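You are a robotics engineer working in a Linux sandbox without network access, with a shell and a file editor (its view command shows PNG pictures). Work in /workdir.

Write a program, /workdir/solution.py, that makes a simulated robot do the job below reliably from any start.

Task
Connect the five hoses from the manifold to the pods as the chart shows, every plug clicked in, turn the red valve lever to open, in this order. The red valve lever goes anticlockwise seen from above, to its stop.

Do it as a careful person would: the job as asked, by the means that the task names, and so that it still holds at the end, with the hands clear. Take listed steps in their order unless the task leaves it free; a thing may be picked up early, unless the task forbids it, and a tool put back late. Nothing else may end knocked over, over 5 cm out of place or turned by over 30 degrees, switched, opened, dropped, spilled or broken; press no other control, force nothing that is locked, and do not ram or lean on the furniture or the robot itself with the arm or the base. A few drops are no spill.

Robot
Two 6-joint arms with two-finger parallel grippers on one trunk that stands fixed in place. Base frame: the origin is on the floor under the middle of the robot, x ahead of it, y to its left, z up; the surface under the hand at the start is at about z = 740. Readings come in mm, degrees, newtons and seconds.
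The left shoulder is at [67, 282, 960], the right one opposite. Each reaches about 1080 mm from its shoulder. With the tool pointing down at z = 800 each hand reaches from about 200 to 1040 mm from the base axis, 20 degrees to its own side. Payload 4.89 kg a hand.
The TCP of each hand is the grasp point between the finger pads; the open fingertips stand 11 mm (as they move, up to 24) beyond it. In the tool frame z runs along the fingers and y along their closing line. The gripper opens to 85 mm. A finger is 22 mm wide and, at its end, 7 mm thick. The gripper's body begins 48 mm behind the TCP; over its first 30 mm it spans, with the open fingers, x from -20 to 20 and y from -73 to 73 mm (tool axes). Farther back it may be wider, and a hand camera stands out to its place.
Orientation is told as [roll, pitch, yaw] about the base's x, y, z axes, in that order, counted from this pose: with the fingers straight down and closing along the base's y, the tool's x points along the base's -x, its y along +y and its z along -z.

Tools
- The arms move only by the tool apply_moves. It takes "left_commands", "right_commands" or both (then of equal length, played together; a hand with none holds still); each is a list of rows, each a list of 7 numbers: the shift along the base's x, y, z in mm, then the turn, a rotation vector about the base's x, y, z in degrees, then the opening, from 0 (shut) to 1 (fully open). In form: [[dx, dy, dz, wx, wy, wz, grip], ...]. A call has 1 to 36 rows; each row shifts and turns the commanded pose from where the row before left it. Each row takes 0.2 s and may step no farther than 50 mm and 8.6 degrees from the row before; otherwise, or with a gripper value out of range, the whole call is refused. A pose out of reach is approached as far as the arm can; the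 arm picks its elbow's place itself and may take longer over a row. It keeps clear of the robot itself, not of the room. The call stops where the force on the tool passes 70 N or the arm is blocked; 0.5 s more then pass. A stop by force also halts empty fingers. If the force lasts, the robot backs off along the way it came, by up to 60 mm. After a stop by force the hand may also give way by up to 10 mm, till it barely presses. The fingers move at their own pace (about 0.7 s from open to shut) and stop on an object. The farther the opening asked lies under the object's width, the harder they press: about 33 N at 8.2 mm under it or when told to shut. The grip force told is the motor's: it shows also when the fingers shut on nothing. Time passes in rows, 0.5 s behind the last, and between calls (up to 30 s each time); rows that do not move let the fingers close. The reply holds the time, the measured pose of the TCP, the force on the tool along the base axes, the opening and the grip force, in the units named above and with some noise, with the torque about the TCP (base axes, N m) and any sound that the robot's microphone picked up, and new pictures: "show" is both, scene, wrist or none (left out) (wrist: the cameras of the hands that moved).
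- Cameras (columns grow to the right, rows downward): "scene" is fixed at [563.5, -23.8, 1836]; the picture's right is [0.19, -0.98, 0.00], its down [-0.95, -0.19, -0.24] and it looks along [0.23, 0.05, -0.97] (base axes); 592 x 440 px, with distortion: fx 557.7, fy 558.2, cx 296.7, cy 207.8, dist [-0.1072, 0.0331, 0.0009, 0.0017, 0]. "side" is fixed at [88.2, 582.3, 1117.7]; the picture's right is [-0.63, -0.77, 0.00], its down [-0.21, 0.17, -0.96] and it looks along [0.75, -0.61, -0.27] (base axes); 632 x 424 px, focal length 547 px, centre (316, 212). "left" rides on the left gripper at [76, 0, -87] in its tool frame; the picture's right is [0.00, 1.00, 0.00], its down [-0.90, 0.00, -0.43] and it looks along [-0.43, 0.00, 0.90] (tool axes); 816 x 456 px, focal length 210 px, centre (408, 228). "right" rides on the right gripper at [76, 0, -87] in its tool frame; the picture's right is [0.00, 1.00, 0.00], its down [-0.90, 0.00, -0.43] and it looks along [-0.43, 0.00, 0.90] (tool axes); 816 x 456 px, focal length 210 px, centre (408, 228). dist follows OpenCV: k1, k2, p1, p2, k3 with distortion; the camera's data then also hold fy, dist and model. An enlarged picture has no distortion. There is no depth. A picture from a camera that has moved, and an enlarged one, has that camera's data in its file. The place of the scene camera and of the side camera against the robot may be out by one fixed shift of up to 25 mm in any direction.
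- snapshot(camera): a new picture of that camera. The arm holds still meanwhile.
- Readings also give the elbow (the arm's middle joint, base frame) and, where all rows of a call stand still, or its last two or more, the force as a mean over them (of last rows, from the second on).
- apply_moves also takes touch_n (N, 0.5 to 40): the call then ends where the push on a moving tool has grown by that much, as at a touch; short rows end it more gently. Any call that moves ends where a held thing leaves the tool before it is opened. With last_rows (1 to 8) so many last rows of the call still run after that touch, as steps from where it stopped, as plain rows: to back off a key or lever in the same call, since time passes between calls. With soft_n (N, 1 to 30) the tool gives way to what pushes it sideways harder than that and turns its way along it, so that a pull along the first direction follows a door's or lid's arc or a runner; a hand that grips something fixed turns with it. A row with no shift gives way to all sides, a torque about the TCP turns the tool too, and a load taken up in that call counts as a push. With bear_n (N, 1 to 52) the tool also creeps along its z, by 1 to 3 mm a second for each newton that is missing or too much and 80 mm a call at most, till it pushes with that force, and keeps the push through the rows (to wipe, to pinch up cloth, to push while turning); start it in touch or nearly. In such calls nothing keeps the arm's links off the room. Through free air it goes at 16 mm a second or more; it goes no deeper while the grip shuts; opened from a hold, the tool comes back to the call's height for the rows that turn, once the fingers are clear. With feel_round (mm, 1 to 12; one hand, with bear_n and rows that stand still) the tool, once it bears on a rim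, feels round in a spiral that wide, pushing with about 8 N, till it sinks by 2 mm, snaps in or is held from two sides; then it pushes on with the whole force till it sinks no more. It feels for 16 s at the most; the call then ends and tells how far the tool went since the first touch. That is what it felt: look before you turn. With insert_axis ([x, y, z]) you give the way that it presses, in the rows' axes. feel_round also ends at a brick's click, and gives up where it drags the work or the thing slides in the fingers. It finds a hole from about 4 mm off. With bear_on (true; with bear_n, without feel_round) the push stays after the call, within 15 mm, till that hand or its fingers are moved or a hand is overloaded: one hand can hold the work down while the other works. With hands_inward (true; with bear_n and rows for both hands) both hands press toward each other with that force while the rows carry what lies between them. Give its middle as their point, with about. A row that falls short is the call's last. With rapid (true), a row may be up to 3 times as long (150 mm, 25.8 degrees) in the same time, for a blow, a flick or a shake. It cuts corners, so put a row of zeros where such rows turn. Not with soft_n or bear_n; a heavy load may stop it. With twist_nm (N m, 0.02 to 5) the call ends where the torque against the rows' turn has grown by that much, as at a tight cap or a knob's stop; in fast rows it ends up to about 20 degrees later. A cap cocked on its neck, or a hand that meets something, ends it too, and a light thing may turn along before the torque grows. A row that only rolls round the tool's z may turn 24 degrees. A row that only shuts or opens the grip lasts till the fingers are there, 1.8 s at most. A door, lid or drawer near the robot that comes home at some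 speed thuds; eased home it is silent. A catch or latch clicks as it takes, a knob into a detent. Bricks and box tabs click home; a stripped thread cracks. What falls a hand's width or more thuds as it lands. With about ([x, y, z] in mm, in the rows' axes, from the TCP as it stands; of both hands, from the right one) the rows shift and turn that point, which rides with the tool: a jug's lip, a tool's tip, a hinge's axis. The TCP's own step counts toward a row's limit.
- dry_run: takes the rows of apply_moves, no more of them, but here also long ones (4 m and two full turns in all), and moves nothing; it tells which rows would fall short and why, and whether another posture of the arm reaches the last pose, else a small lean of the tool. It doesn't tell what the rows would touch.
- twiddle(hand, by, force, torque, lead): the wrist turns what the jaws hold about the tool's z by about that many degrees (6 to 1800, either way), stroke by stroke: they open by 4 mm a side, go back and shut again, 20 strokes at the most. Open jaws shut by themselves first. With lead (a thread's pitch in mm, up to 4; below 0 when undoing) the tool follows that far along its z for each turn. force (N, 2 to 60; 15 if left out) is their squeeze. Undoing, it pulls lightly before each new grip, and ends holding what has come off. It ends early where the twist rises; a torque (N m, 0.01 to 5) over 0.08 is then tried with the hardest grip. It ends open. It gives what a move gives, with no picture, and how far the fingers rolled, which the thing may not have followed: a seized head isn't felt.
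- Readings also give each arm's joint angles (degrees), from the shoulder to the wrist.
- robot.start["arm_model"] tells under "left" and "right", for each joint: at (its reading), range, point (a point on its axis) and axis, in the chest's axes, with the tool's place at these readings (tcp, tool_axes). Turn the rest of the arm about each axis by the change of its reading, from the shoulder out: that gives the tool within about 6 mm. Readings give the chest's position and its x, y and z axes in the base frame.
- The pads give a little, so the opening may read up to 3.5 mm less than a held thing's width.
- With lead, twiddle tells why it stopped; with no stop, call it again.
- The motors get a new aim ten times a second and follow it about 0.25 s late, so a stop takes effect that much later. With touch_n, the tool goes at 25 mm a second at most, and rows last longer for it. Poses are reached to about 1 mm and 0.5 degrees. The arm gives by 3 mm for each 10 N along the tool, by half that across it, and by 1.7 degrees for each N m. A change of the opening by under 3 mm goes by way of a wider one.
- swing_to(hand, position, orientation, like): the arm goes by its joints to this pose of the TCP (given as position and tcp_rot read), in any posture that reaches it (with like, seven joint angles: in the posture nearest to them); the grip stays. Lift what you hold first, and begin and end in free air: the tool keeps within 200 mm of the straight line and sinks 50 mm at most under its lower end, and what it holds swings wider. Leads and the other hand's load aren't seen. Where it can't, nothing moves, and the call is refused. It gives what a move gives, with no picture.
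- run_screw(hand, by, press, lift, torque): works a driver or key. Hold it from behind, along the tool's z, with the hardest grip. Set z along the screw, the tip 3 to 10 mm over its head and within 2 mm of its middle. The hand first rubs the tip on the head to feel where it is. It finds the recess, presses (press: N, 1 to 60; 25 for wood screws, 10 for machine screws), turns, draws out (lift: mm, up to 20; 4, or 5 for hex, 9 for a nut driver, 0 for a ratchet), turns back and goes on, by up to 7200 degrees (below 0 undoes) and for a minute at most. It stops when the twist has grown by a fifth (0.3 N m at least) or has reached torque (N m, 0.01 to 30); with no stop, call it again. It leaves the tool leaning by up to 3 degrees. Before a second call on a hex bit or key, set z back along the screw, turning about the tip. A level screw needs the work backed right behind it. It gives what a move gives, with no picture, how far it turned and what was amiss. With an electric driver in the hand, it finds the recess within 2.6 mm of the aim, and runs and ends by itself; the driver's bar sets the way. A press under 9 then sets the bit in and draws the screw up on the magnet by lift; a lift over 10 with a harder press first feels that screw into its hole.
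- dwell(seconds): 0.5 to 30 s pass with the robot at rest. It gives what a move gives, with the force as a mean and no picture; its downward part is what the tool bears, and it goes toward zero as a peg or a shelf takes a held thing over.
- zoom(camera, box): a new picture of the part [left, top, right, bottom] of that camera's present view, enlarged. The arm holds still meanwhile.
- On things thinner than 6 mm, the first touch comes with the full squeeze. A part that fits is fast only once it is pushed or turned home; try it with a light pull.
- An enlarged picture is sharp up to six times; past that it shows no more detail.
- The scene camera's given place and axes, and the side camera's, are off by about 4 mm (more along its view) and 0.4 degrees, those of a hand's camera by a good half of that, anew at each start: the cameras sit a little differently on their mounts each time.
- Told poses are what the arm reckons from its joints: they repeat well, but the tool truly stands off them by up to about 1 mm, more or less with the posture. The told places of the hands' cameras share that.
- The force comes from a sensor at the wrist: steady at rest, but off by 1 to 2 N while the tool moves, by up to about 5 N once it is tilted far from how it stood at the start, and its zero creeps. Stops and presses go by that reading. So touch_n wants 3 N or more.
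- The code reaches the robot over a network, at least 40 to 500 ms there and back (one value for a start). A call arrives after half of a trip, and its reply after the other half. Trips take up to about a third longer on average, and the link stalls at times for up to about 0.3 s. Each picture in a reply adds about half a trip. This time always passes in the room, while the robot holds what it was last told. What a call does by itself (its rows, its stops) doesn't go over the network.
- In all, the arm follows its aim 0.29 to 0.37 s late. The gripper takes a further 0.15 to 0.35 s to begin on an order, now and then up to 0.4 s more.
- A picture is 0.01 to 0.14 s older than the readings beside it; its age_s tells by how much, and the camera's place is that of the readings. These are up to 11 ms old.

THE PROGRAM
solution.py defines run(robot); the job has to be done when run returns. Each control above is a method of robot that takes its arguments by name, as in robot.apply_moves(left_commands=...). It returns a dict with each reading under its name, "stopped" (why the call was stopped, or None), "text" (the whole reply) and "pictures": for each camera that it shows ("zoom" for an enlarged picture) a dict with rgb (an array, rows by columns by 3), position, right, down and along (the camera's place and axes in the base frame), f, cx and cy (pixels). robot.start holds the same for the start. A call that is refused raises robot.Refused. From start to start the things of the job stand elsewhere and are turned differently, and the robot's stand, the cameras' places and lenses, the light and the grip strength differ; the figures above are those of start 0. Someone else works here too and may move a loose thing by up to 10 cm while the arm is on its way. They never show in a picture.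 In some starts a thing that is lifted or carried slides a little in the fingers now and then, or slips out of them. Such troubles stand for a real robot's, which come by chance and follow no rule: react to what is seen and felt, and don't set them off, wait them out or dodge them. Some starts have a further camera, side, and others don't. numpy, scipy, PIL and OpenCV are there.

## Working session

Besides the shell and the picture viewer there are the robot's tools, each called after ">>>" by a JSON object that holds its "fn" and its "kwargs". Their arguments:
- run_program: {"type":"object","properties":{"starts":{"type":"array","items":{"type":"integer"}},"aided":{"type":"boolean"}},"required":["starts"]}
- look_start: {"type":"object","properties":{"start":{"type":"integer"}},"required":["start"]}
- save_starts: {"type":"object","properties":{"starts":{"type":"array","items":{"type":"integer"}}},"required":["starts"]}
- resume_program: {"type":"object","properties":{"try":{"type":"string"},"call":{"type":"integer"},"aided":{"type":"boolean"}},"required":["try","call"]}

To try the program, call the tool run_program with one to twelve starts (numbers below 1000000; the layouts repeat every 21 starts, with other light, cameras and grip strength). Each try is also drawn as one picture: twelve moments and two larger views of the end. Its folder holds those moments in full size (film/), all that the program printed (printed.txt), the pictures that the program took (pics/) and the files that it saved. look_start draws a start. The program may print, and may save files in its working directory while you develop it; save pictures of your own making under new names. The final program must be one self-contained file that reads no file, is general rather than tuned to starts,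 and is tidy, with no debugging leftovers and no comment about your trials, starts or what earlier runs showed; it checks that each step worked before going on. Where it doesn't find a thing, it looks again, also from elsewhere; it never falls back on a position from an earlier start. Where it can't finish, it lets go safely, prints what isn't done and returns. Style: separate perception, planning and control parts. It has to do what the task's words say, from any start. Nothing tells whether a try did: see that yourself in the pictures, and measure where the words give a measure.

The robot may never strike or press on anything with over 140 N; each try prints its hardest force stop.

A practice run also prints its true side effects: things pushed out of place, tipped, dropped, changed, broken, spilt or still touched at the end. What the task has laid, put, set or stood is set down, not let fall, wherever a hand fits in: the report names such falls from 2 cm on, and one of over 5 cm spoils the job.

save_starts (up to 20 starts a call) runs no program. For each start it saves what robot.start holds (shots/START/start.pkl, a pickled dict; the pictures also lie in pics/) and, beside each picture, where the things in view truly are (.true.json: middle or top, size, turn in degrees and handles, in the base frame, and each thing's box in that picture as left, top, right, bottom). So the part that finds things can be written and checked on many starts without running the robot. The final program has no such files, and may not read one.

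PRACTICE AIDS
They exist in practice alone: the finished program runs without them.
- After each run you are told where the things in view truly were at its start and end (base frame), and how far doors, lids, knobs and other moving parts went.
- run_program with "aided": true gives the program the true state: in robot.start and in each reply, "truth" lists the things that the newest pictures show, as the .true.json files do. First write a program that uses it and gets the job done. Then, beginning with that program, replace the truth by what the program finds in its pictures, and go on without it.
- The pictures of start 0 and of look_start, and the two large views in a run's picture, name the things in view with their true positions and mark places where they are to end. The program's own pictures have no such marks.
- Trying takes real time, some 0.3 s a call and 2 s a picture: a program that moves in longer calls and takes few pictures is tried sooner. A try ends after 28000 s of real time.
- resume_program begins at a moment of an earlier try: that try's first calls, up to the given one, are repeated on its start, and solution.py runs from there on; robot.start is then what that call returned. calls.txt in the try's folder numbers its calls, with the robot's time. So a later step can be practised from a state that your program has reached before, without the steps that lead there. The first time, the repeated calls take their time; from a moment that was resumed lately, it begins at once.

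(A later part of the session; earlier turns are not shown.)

>>> {"fn": "run_program", "kwargs": {"starts": [182,203,61,25,28,39,44,47,53,57]}}

```text
start 182: the program ran to its end; ended at 1067 s after 506 calls; force stops 0; side effects: none; picture: runs/040_start182/film.png
truly, at the start (base frame, mm): red hose middle [892.0, -145.0, 744.0]; red hose plug middle [786.0, -140.0, 747.0], turned -50.0 degrees; red hose plug middle [814.0, -174.0, 747.0], turned -50.0 degrees; yellow hose middle [877.0, 456.0, 744.0]; yellow hose plug middle [770.0, 447.0, 747.0], turned -73.0 degrees; yellow hose plug middle [783.0, 405.0, 747.0], turned -73.0 degrees; green hose middle [743.0, -191.0, 744.0]; green hose plug middle [637.0, -171.0, 747.0], turned -63.0 degrees; green hose plug middle [658.0, -210.0, 747.0], turned -62.0 degrees; blue hose middle [762.0, 358.0, 744.0]; blue hose plug middle [656.0, 371.0, 747.0], turned -86.0 degrees; blue hose plug middle [659.0, 327.0, 747.0], turned -86.0 degrees; white hose middle [780.0, 529.0, 744.0]; white hose plug middle [675.0, 546.0, 747.0], turned -87.0 degrees; white hose plug middle [677.0, 502.0, 747.0], turned -87.0 degrees; red valve lever middle [856.0, -70.0, 785.0], turned to 0.0 degrees (shut 0.0, open 90.0)
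truly, at the end (base frame, mm): red hose middle [820.0, 205.0, 880.0]; red hose plug middle [900.0, 204.0, 795.0], turned -176.0 degrees; red hose plug middle [791.0, 164.0, 794.0], turned 86.0 degrees; yellow hose middle [824.0, 197.0, 887.0]; yellow hose plug middle [900.0, 152.0, 795.0], turned -175.0 degrees; yellow hose plug middle [729.0, 228.0, 794.0], turned 149.0 degrees; green hose middle [823.0, 61.0, 829.0]; green hose plug middle [900.0, 100.0, 795.0], turned -113.0 degrees; green hose plug middle [729.0, 100.0, 794.0], turned -102.0 degrees; blue hose middle [816.0, 6.0, 889.0]; blue hose plug middle [900.0, 48.0, 796.0], turned 178.0 degrees; blue hose plug middle [729.0, -28.0, 793.0], turned -156.0 degrees; white hose middle [845.0, 17.0, 897.0]; white hose plug middle [900.0, -3.0, 795.0], turned 170.0 degrees; white hose plug middle [791.0, 36.0, 793.0], turned 155.0 degrees; red valve lever middle [900.0, -114.0, 785.0], turned to 90.0 degrees (shut 0.0, open 90.0)
truly, parts that move: red valve lever turns from 0 (shut) to 90 (open) degrees: 0 at the start, 0 to 90 on the way, 90 at the end
green hose: a plug backs away from the hand
yellow hose: a plug hangs out of reach
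yellow hose: none of the poses can be reached
yellow hose: none of the poses can be reached
yellow hose: none of the poses can be reached
red hose: a plug did not sit well in the fingers
All five hoses are connected and the valve is open.
real 1136 s cpu 135 s

start 203: the program ran to its end; ended at 944 s after 452 calls; force stops 0; side effects: none; picture: runs/040_start203/film.png
truly, at the start (base frame, mm): red hose middle [892.0, -146.0, 744.0]; red hose plug middle [786.0, -141.0, 747.0], turned -51.0 degrees; red hose plug middle [814.0, -174.0, 747.0], turned -50.0 degrees; yellow hose middle [877.0, 456.0, 744.0]; yellow hose plug middle [770.0, 447.0, 747.0], turned -74.0 degrees; yellow hose plug middle [783.0, 405.0, 747.0], turned -74.0 degrees; green hose middle [743.0, -191.0, 744.0]; green hose plug middle [637.0, -171.0, 747.0], turned -63.0 degrees; green hose plug middle [658.0, -210.0, 747.0], turned -62.0 degrees; blue hose middle [762.0, 357.0, 744.0]; blue hose plug middle [656.0, 371.0, 747.0], turned -86.0 degrees; blue hose plug middle [660.0, 327.0, 747.0], turned -86.0 degrees; white hose middle [781.0, 529.0, 744.0]; white hose plug middle [675.0, 546.0, 747.0], turned -87.0 degrees; white hose plug middle [677.0, 502.0, 747.0], turned -87.0 degrees; red valve lever middle [856.0, -70.0, 785.0], turned to 0.0 degrees (shut 0.0, open 90.0)
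truly, at the end (base frame, mm): red hose middle [821.0, 201.0, 881.0]; red hose plug middle [900.0, 204.0, 795.0], turned -148.0 degrees; red hose plug middle [791.0, 164.0, 793.0], turned 95.0 degrees; yellow hose middle [822.0, 197.0, 888.0]; yellow hose plug middle [900.0, 152.0, 795.0], turned -171.0 degrees; yellow hose plug middle [729.0, 228.0, 793.0], turned 164.0 degrees; green hose middle [802.0, 56.0, 862.0]; green hose plug middle [900.0, 99.0, 796.0], turned -113.0 degrees; green hose plug middle [728.0, 99.0, 794.0], turned -107.0 degrees; blue hose middle [816.0, 4.0, 889.0]; blue hose plug middle [900.0, 48.0, 795.0], turned 168.0 degrees; blue hose plug middle [729.0, -28.0, 793.0], turned -157.0 degrees; white hose middle [843.0, 18.0, 896.0]; white hose plug middle [900.0, -4.0, 795.0], turned 169.0 degrees; white hose plug middle [790.0, 36.0, 793.0], turned 154.0 degrees; red valve lever middle [900.0, -114.0, 785.0], turned to 90.0 degrees (shut 0.0, open 90.0)
truly, parts that move: red valve lever turns from 0 (shut) to 90 (open) degrees: 0 at the start, 0 to 90 on the way, 90 at the end
green hose: a plug was lost from view
red hose: a plug did not sit well in the fingers
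white hose: it has caught on a hand
All five hoses are connected and the valve is open.
real 970 s cpu 95 s

start 61: the program ran to its end; ended at 806 s after 403 calls; force stops 0; side effects: none; picture: runs/040_start61/film.png
truly, at the start (base frame, mm): red hose middle [849.0, -341.0, 744.0]; red hose plug middle [742.0, -339.0, 747.0], turned -80.0 degrees; red hose plug middle [751.0, -383.0, 747.0], turned -79.0 degrees; yellow hose middle [764.0, 304.0, 747.0]; yellow hose plug middle [659.0, 284.0, 747.0], turned -67.0 degrees; yellow hose plug middle [676.0, 244.0, 747.0], turned -68.0 degrees; green hose middle [759.0, -327.0, 745.0]; green hose plug middle [653.0, -312.0, 747.0], turned -85.0 degrees; green hose plug middle [656.0, -356.0, 747.0], turned -86.0 degrees; blue hose middle [861.0, 150.0, 744.0]; blue hose plug middle [765.0, 198.0, 747.0], turned -105.0 degrees; blue hose plug middle [754.0, 155.0, 747.0], turned -105.0 degrees; white hose middle [792.0, 359.0, 744.0]; white hose plug middle [707.0, 424.0, 747.0], turned -116.0 degrees; white hose plug middle [690.0, 384.0, 747.0], turned -116.0 degrees; red valve lever middle [856.0, -220.0, 785.0], turned to 0.0 degrees (shut 0.0, open 90.0)
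truly, at the end (base frame, mm): red hose middle [845.0, 35.0, 897.0]; red hose plug middle [791.0, 14.0, 793.0], turned 18.0 degrees; red hose plug middle [900.0, 53.0, 795.0], turned 5.0 degrees; yellow hose middle [815.0, 47.0, 888.0]; yellow hose plug middle [729.0, 78.0, 793.0], turned 1.0 degrees; yellow hose plug middle [900.0, 2.0, 795.0], turned 26.0 degrees; green hose middle [814.0, -45.0, 891.0]; green hose plug middle [729.0, -50.0, 793.0], turned -2.0 degrees; green hose plug middle [900.0, -51.0, 795.0], turned 28.0 degrees; blue hose middle [816.0, -146.0, 889.0]; blue hose plug middle [900.0, -102.0, 795.0], turned -178.0 degrees; blue hose plug middle [729.0, -178.0, 793.0], turned -152.0 degrees; white hose middle [846.0, -134.0, 897.0]; white hose plug middle [900.0, -154.0, 795.0], turned 165.0 degrees; white hose plug middle [791.0, -115.0, 793.0], turned 149.0 degrees; red valve lever middle [900.0, -264.0, 785.0], turned to 90.0 degrees (shut 0.0, open 90.0)
truly, parts that move: red valve lever turns from 0 (shut) to 90 (open) degrees: 0 at the start, 0 to 90 on the way, 90 at the end
All five hoses are connected and the valve is open.
real 791 s cpu 82 s

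start 25: the program ran to its end; ended at 1003 s after 507 calls; force stops 0; side effects: none; picture: runs/040_start25/film.png
truly, at the start (base frame, mm): red hose middle [750.0, -360.0, 744.0]; red hose plug middle [649.0, -325.0, 747.0], turned -97.0 degrees; red hose plug middle [644.0, -368.0, 747.0], turned -97.0 degrees; yellow hose middle [812.0, 309.0, 748.0]; yellow hose plug middle [717.0, 270.0, 748.0], turned 107.0 degrees; yellow hose plug middle [734.0, 245.0, 750.0], turned 136.0 degrees; green hose middle [890.0, -463.0, 744.0]; green hose plug middle [795.0, -413.0, 747.0], turned -106.0 degrees; green hose plug middle [783.0, -455.0, 747.0], turned -106.0 degrees; blue hose middle [851.0, 168.0, 744.0]; blue hose plug middle [751.0, 206.0, 747.0], turned -99.0 degrees; blue hose plug middle [744.0, 163.0, 747.0], turned -99.0 degrees; white hose middle [805.0, 323.0, 752.0]; white hose plug middle [762.0, 417.0, 749.0], turned 18.0 degrees; white hose plug middle [740.0, 401.0, 748.0], turned 45.0 degrees; red valve lever middle [856.0, -220.0, 785.0], turned to 0.0 degrees (shut 0.0, open 90.0)
truly, at the end (base frame, mm): red hose middle [848.0, 29.0, 897.0]; red hose plug middle [900.0, 54.0, 795.0], turned -134.0 degrees; red hose plug middle [791.0, 14.0, 793.0], turned -162.0 degrees; yellow hose middle [818.0, 48.0, 889.0]; yellow hose plug middle [729.0, 78.0, 793.0], turned -26.0 degrees; yellow hose plug middle [900.0, 2.0, 795.0], turned 12.0 degrees; green hose middle [814.0, -48.0, 892.0]; green hose plug middle [729.0, -51.0, 793.0], turned -1.0 degrees; green hose plug middle [900.0, -51.0, 795.0], turned 25.0 degrees; blue hose middle [820.0, -148.0, 889.0]; blue hose plug middle [900.0, -102.0, 795.0], turned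 177.0 degrees; blue hose plug middle [729.0, -178.0, 793.0], turned -154.0 degrees; white hose middle [876.0, -132.0, 880.0]; white hose plug middle [900.0, -154.0, 795.0], turned 135.0 degrees; white hose plug middle [791.0, -114.0, 793.0], turned 145.0 degrees; red valve lever middle [900.0, -264.0, 785.0], turned to 90.0 degrees (shut 0.0, open 90.0)
truly, parts that move: red valve lever turns from 0 (shut) to 90 (open) degrees: 0 at the start, 0 to 90 on the way, 90 at the end
white hose: a plug has shifted in the fingers
white hose: a plug was lost from view
white hose: a plug did not sit well in the fingers
white hose: a plug did not sit well in the fingers
All five hoses are connected and the valve is open.
real 1054 s cpu 118 s

start 28: the program ran to its end; ended at 914 s after 397 calls; force stops 0; side effects: none; picture: runs/040_start28/film.png
truly, at the start (base frame, mm): red hose middle [782.0, -290.0, 744.0]; red hose plug middle [683.0, -249.0, 747.0], turned -100.0 degrees; red hose plug middle [674.0, -292.0, 747.0], turned -101.0 degrees; yellow hose middle [776.0, 317.0, 744.0]; yellow hose plug middle [671.0, 339.0, 747.0], turned -90.0 degrees; yellow hose plug middle [671.0, 295.0, 747.0], turned -90.0 degrees; green hose middle [797.0, -365.0, 744.0]; green hose plug middle [691.0, -345.0, 747.0], turned -88.0 degrees; green hose plug middle [693.0, -389.0, 747.0], turned -89.0 degrees; blue hose middle [856.0, 257.0, 744.0]; blue hose plug middle [749.0, 256.0, 747.0], turned -78.0 degrees; blue hose plug middle [759.0, 213.0, 747.0], turned -78.0 degrees; white hose middle [864.0, 422.0, 744.0]; white hose plug middle [776.0, 483.0, 747.0], turned -113.0 degrees; white hose plug middle [759.0, 442.0, 747.0], turned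 -113.0 degrees; red valve lever middle [856.0, -170.0, 785.0], turned to 0.0 degrees (shut 0.0, open 90.0)
truly, at the end (base frame, mm): red hose middle [848.0, 78.0, 897.0]; red hose plug middle [900.0, 103.0, 795.0], turned -133.0 degrees; red hose plug middle [791.0, 64.0, 793.0], turned -160.0 degrees; yellow hose middle [816.0, 88.0, 889.0]; yellow hose plug middle [900.0, 52.0, 796.0], turned 173.0 degrees; yellow hose plug middle [729.0, 128.0, 794.0], turned 165.0 degrees; green hose middle [814.0, 2.0, 892.0]; green hose plug middle [729.0, 0.0, 794.0], turned -5.0 degrees; green hose plug middle [900.0, -1.0, 795.0], turned 16.0 degrees; blue hose middle [816.0, -95.0, 889.0]; blue hose plug middle [900.0, -52.0, 795.0], turned -178.0 degrees; blue hose plug middle [728.0, -128.0, 793.0], turned -149.0 degrees; white hose middle [843.0, -88.0, 896.0]; white hose plug middle [900.0, -104.0, 795.0], turned 173.0 degrees; white hose plug middle [790.0, -65.0, 793.0], turned 170.0 degrees; red valve lever middle [900.0, -214.0, 785.0], turned to 90.0 degrees (shut 0.0, open 90.0)
truly, parts that move: red valve lever turns from 0 (shut) to 90 (open) degrees: 0 at the start, 0 to 90 on the way, 90 at the end
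All five hoses are connected and the valve is open.
real 935 s cpu 78 s

start 39: the program ran to its end; ended at 945 s after 385 calls; force stops 0; side effects: none; picture: runs/040_start39/film.png
truly, at the start (base frame, mm): red hose middle [773.0, -242.0, 744.0]; red hose plug middle [669.0, -268.0, 747.0], turned -64.0 degrees; red hose plug middle [689.0, -307.0, 747.0], turned -64.0 degrees; yellow hose middle [850.0, 257.0, 744.0]; yellow hose plug middle [761.0, 316.0, 747.0], turned -111.0 degrees; yellow hose plug middle [744.0, 275.0, 747.0], turned -111.0 degrees; green hose middle [865.0, -461.0, 744.0]; green hose plug middle [761.0, -439.0, 747.0], turned -90.0 degrees; green hose plug middle [761.0, -483.0, 747.0], turned -90.0 degrees; blue hose middle [743.0, 226.0, 744.0]; blue hose plug middle [652.0, 283.0, 747.0], turned -110.0 degrees; blue hose plug middle [637.0, 241.0, 747.0], turned -110.0 degrees; white hose middle [777.0, 469.0, 744.0]; white hose plug middle [678.0, 431.0, 747.0], turned -57.0 degrees; white hose plug middle [701.0, 394.0, 747.0], turned -57.0 degrees; red valve lever middle [856.0, -170.0, 785.0], turned to 0.0 degrees (shut 0.0, open 90.0)
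truly, at the end (base frame, mm): red hose middle [849.0, 79.0, 896.0]; red hose plug middle [900.0, 103.0, 795.0], turned -124.0 degrees; red hose plug middle [790.0, 64.0, 793.0], turned -159.0 degrees; yellow hose middle [815.0, 88.0, 889.0]; yellow hose plug middle [900.0, 52.0, 795.0], turned -175.0 degrees; yellow hose plug middle [729.0, 128.0, 793.0], turned 166.0 degrees; green hose middle [814.0, 1.0, 891.0]; green hose plug middle [729.0, 0.0, 793.0], turned 7.0 degrees; green hose plug middle [900.0, -1.0, 795.0], turned 13.0 degrees; blue hose middle [816.0, -95.0, 889.0]; blue hose plug middle [900.0, -52.0, 795.0], turned -175.0 degrees; blue hose plug middle [729.0, -128.0, 793.0], turned -159.0 degrees; white hose middle [847.0, -79.0, 896.0]; white hose plug middle [790.0, -64.0, 793.0], turned -11.0 degrees; white hose plug middle [900.0, -104.0, 795.0], turned -47.0 degrees; red valve lever middle [900.0, -214.0, 785.0], turned to 90.0 degrees (shut 0.0, open 90.0)
truly, parts that move: red valve lever turns from 0 (shut) to 90 (open) degrees: 0 at the start, 0 to 90 on the way, 90 at the end
All five hoses are connected and the valve is open.
real 866 s cpu 76 s

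start 44: the program ran to its end; ended at 926 s after 421 calls; force stops 0; side effects: none; picture: runs/040_start44/film.png
truly, at the start (base frame, mm): red hose middle [798.0, -216.0, 744.0]; red hose plug middle [692.0, -229.0, 747.0], turned -71.0 degrees; red hose plug middle [706.0, -271.0, 747.0], turned -71.0 degrees; yellow hose middle [853.0, 374.0, 746.0]; yellow hose plug middle [767.0, 316.0, 747.0], turned -50.0 degrees; yellow hose plug middle [753.0, 369.0, 748.0], turned -96.0 degrees; green hose middle [834.0, -444.0, 744.0]; green hose plug middle [747.0, -383.0, 747.0], turned -113.0 degrees; green hose plug middle [730.0, -423.0, 747.0], turned -113.0 degrees; blue hose middle [811.0, 243.0, 744.0]; blue hose plug middle [708.0, 269.0, 747.0], turned -93.0 degrees; blue hose plug middle [706.0, 225.0, 747.0], turned -93.0 degrees; white hose middle [750.0, 384.0, 744.0]; white hose plug middle [647.0, 410.0, 747.0], turned -92.0 degrees; white hose plug middle [645.0, 366.0, 747.0], turned -92.0 degrees; red valve lever middle [856.0, -170.0, 785.0], turned to 0.0 degrees (shut 0.0, open 90.0)
truly, at the end (base frame, mm): red hose middle [848.0, 77.0, 897.0]; red hose plug middle [900.0, 103.0, 796.0], turned -169.0 degrees; red hose plug middle [791.0, 64.0, 793.0], turned -166.0 degrees; yellow hose middle [815.0, 89.0, 889.0]; yellow hose plug middle [899.0, 52.0, 795.0], turned -179.0 degrees; yellow hose plug middle [729.0, 128.0, 793.0], turned 158.0 degrees; green hose middle [813.0, 1.0, 891.0]; green hose plug middle [729.0, 0.0, 793.0], turned 7.0 degrees; green hose plug middle [900.0, 0.0, 795.0], turned 22.0 degrees; blue hose middle [815.0, -93.0, 889.0]; blue hose plug middle [900.0, -52.0, 795.0], turned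 -170.0 degrees; blue hose plug middle [729.0, -128.0, 793.0], turned -159.0 degrees; white hose middle [846.0, -83.0, 897.0]; white hose plug middle [900.0, -103.0, 795.0], turned 173.0 degrees; white hose plug middle [791.0, -64.0, 793.0], turned 155.0 degrees; red valve lever middle [900.0, -214.0, 785.0], turned to 90.0 degrees (shut 0.0, open 90.0)
truly, parts that move: red valve lever turns from 0 (shut) to 90 (open) degrees: 0 at the start, 0 to 90 on the way, 90 at the end
green hose: a move fell short (stopped in row 15 (right hand): the held thing left the tool; the commanded pose is now the measured one)
green hose: a move fell short (stopped in row 1 (right hand): the held thing left the tool; the commanded pose is now the measured one)
All five hoses are connected and the valve is open.
real 901 s cpu 84 s

start 47: the program ran to its end; ended at 872 s after 405 calls; force stops 0; side effects: none; picture: runs/040_start47/film.png
truly, at the start (base frame, mm): red hose middle [732.0, -288.0, 746.0]; red hose plug middle [655.0, -217.0, 748.0], turned -123.0 degrees; red hose plug middle [645.0, -231.0, 748.0], turned -133.0 degrees; yellow hose middle [818.0, 388.0, 744.0]; yellow hose plug middle [713.0, 374.0, 747.0], turned -70.0 degrees; yellow hose plug middle [727.0, 332.0, 747.0], turned -70.0 degrees; green hose middle [754.0, -334.0, 746.0]; green hose plug middle [648.0, -326.0, 748.0], turned -85.0 degrees; green hose plug middle [651.0, -353.0, 748.0], turned -90.0 degrees; blue hose middle [753.0, 277.0, 744.0]; blue hose plug middle [647.0, 286.0, 747.0], turned -83.0 degrees; blue hose plug middle [652.0, 242.0, 747.0], turned -83.0 degrees; white hose middle [793.0, 478.0, 744.0]; white hose plug middle [687.0, 487.0,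 747.0], turned -83.0 degrees; white hose plug middle [692.0, 444.0, 747.0], turned -83.0 degrees; red valve lever middle [856.0, -120.0, 785.0], turned to 0.0 degrees (shut 0.0, open 90.0)
truly, at the end (base frame, mm): red hose middle [847.0, 126.0, 897.0]; red hose plug middle [900.0, 153.0, 796.0], turned -132.0 degrees; red hose plug middle [791.0, 114.0, 793.0], turned -159.0 degrees; yellow hose middle [814.0, 140.0, 889.0]; yellow hose plug middle [899.0, 102.0, 795.0], turned -169.0 degrees; yellow hose plug middle [729.0, 178.0, 793.0], turned 165.0 degrees; green hose middle [814.0, 53.0, 891.0]; green hose plug middle [729.0, 50.0, 793.0], turned 7.0 degrees; green hose plug middle [900.0, 50.0, 795.0], turned -7.0 degrees; blue hose middle [817.0, -45.0, 889.0]; blue hose plug middle [900.0, -2.0, 795.0], turned 162.0 degrees; blue hose plug middle [729.0, -78.0, 794.0], turned -153.0 degrees; white hose middle [848.0, -28.0, 897.0]; white hose plug middle [791.0, -14.0, 794.0], turned -10.0 degrees; white hose plug middle [900.0, -53.0, 795.0], turned -47.0 degrees; red valve lever middle [900.0, -164.0, 785.0], turned to 90.0 degrees (shut 0.0, open 90.0)
truly, parts that move: red valve lever turns from 0 (shut) to 90 (open) degrees: 0 at the start, 0 to 90 on the way, 90 at the end
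All five hoses are connected and the valve is open.
real 873 s cpu 79 s

start 53: the program ran to its end; ended at 973 s after 428 calls; force stops 0; side effects: none; picture: runs/040_start53/film.png
truly, at the start (base frame, mm): red hose middle [890.0, -504.0, 744.0]; red hose plug middle [785.0, -484.0, 747.0], turned -89.0 degrees; red hose plug middle [786.0, -528.0, 747.0], turned -89.0 degrees; yellow hose middle [753.0, 226.0, 744.0]; yellow hose plug middle [646.0, 231.0, 747.0], turned -81.0 degrees; yellow hose plug middle [653.0, 188.0, 747.0], turned -81.0 degrees; green hose middle [756.0, -443.0, 744.0]; green hose plug middle [650.0, -425.0, 747.0], turned -88.0 degrees; green hose plug middle [652.0, -469.0, 747.0], turned -88.0 degrees; blue hose middle [883.0, 107.0, 744.0]; blue hose plug middle [793.0, 165.0, 747.0], turned -111.0 degrees; blue hose plug middle [777.0, 124.0, 747.0], turned -111.0 degrees; white hose middle [790.0, 315.0, 744.0]; white hose plug middle [690.0, 354.0, 747.0], turned -99.0 degrees; white hose plug middle [683.0, 311.0, 747.0], turned -99.0 degrees; red valve lever middle [856.0, -270.0, 785.0], turned to 0.0 degrees (shut 0.0, open 90.0)
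truly, at the end (base frame, mm): red hose middle [845.0, -17.0, 896.0]; red hose plug middle [791.0, -36.0, 793.0], turned 23.0 degrees; red hose plug middle [900.0, 3.0, 795.0], turned 9.0 degrees; yellow hose middle [816.0, -11.0, 889.0]; yellow hose plug middle [900.0, -48.0, 795.0], turned -172.0 degrees; yellow hose plug middle [729.0, 28.0, 793.0], turned 165.0 degrees; green hose middle [814.0, -97.0, 892.0]; green hose plug middle [729.0, -100.0, 793.0], turned -2.0 degrees; green hose plug middle [900.0, -101.0, 795.0], turned 20.0 degrees; blue hose middle [815.0, -190.0, 889.0]; blue hose plug middle [729.0, -228.0, 794.0], turned 33.0 degrees; blue hose plug middle [900.0, -152.0, 795.0], turned 0.0 degrees; white hose middle [844.0, -181.0, 896.0]; white hose plug middle [900.0, -205.0, 795.0], turned 174.0 degrees; white hose plug middle [791.0, -164.0, 793.0], turned 149.0 degrees; red valve lever middle [900.0, -314.0, 785.0], turned to 90.0 degrees (shut 0.0, open 90.0)
truly, parts that move: red valve lever turns from 0 (shut) to 90 (open) degrees: 0 at the start, 0 to 90 on the way, 90 at the end
white hose: a move fell short (stopped in row 13 (left hand): the held thing left the tool; the commanded pose is now the measured one)
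All five hoses are connected and the valve is open.
real 940 s cpu 81 s

start 57: the program ran to its end; ended at 820 s after 403 calls; force stops 0; side effects: none; picture: runs/040_start57/film.png
truly, at the start (base frame, mm): red hose middle [878.0, -338.0, 744.0]; red hose plug middle [772.0, -340.0, 747.0], turned -77.0 degrees; red hose plug middle [781.0, -383.0, 747.0], turned -77.0 degrees; yellow hose middle [823.0, 306.0, 748.0]; yellow hose plug middle [726.0, 265.0, 749.0], turned -59.0 degrees; yellow hose plug middle [735.0, 251.0, 748.0], turned -68.0 degrees; green hose middle [733.0, -270.0, 744.0]; green hose plug middle [629.0, -297.0, 747.0], turned -64.0 degrees; green hose plug middle [649.0, -336.0, 747.0], turned -64.0 degrees; blue hose middle [840.0, 213.0, 744.0]; blue hose plug middle [733.0, 206.0, 747.0], turned -74.0 degrees; blue hose plug middle [745.0, 164.0, 747.0], turned -74.0 degrees; white hose middle [787.0, 319.0, 751.0]; white hose plug middle [730.0, 405.0, 748.0], turned 26.0 degrees; white hose plug middle [713.0, 389.0, 749.0], turned 55.0 degrees; red valve lever middle [856.0, -220.0, 785.0], turned to 0.0 degrees (shut 0.0, open 90.0)
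truly, at the end (base frame, mm): red hose middle [844.0, 33.0, 897.0]; red hose plug middle [790.0, 14.0, 793.0], turned 27.0 degrees; red hose plug middle [900.0, 53.0, 796.0], turned -5.0 degrees; yellow hose middle [816.0, 38.0, 889.0]; yellow hose plug middle [900.0, 2.0, 795.0], turned -162.0 degrees; yellow hose plug middle [729.0, 78.0, 793.0], turned -169.0 degrees; green hose middle [812.0, -49.0, 892.0]; green hose plug middle [729.0, -50.0, 793.0], turned 7.0 degrees; green hose plug middle [900.0, -51.0, 796.0], turned 8.0 degrees; blue hose middle [817.0, -145.0, 889.0]; blue hose plug middle [900.0, -102.0, 795.0], turned 172.0 degrees; blue hose plug middle [729.0, -178.0, 793.0], turned -153.0 degrees; white hose middle [848.0, -129.0, 897.0]; white hose plug middle [791.0, -114.0, 793.0], turned -25.0 degrees; white hose plug middle [900.0, -154.0, 795.0], turned -19.0 degrees; red valve lever middle [900.0, -264.0, 785.0], turned to 90.0 degrees (shut 0.0, open 90.0)
truly, parts that move: red valve lever turns from 0 (shut) to 90 (open) degrees: 0 at the start, 0 to 90 on the way, 90 at the end
All five hoses are connected and the valve is open.
real 825 s cpu 84 s
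```

```bash
cd /workdir && wc -l src/*.py && cat build.py && cat ev.sh
```

```text
    48 src/dbg.py
   107 src/p1_geometry.py
   191 src/p2_vision.py
   241 src/p3_parts.py
   292 src/p4_scene.py
   195 src/p5_arm.py
   349 src/p6_plan.py
   114 src/p7_control.py
   652 src/p8_job.py
  2189 total
import sys,glob,re
# build.py [final] [extra files...]
args=sys.argv[1:]; final=args[:1]==['final']
src=''.join(open(f).read() for f in sorted(glob.glob('/workdir/src/p*.py')))
if final:
    src=''.join(l for l in src.splitlines(True) if not re.match(r'\s*(debug|stash)\(',l)).rstrip()+'\n'
else:
    for a in args: src+='\n'+open(a).read()
    src+=open('/workdir/src/dbg.py').read()
compile(src,'solution.py','exec'); open('/workdir/solution.py','w').write(src)
#!/bin/bash
# ev.sh RUN FROMLINE TOLINE : events only, with call numbers
awk -v a=$2 -v b=$3 '/^[0-9]+ /{c=$1} NR>=a&&NR<=b&&(/# (pick|spot_plugs|close_in|TROUBLE|step|enter|push|aim)/||/heard/||/== [pbd]/){ if(/heard/){sub(/.*heard/,"heard")}; print c,$0}' /workdir/runs/$1/log.txt | sed -e 's/  *# //' -e 's/near=[^]]*\] //' -e 's/ doubtful=\[\]//' -e 's/ giver=None//' -e 's/\([0-9]\{2,\}\)\.[0-9]*/\1/g' -e 's/  */ /g' -e 's/TROUBLE what=/!/' | cut -c1-${4:-130}
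```

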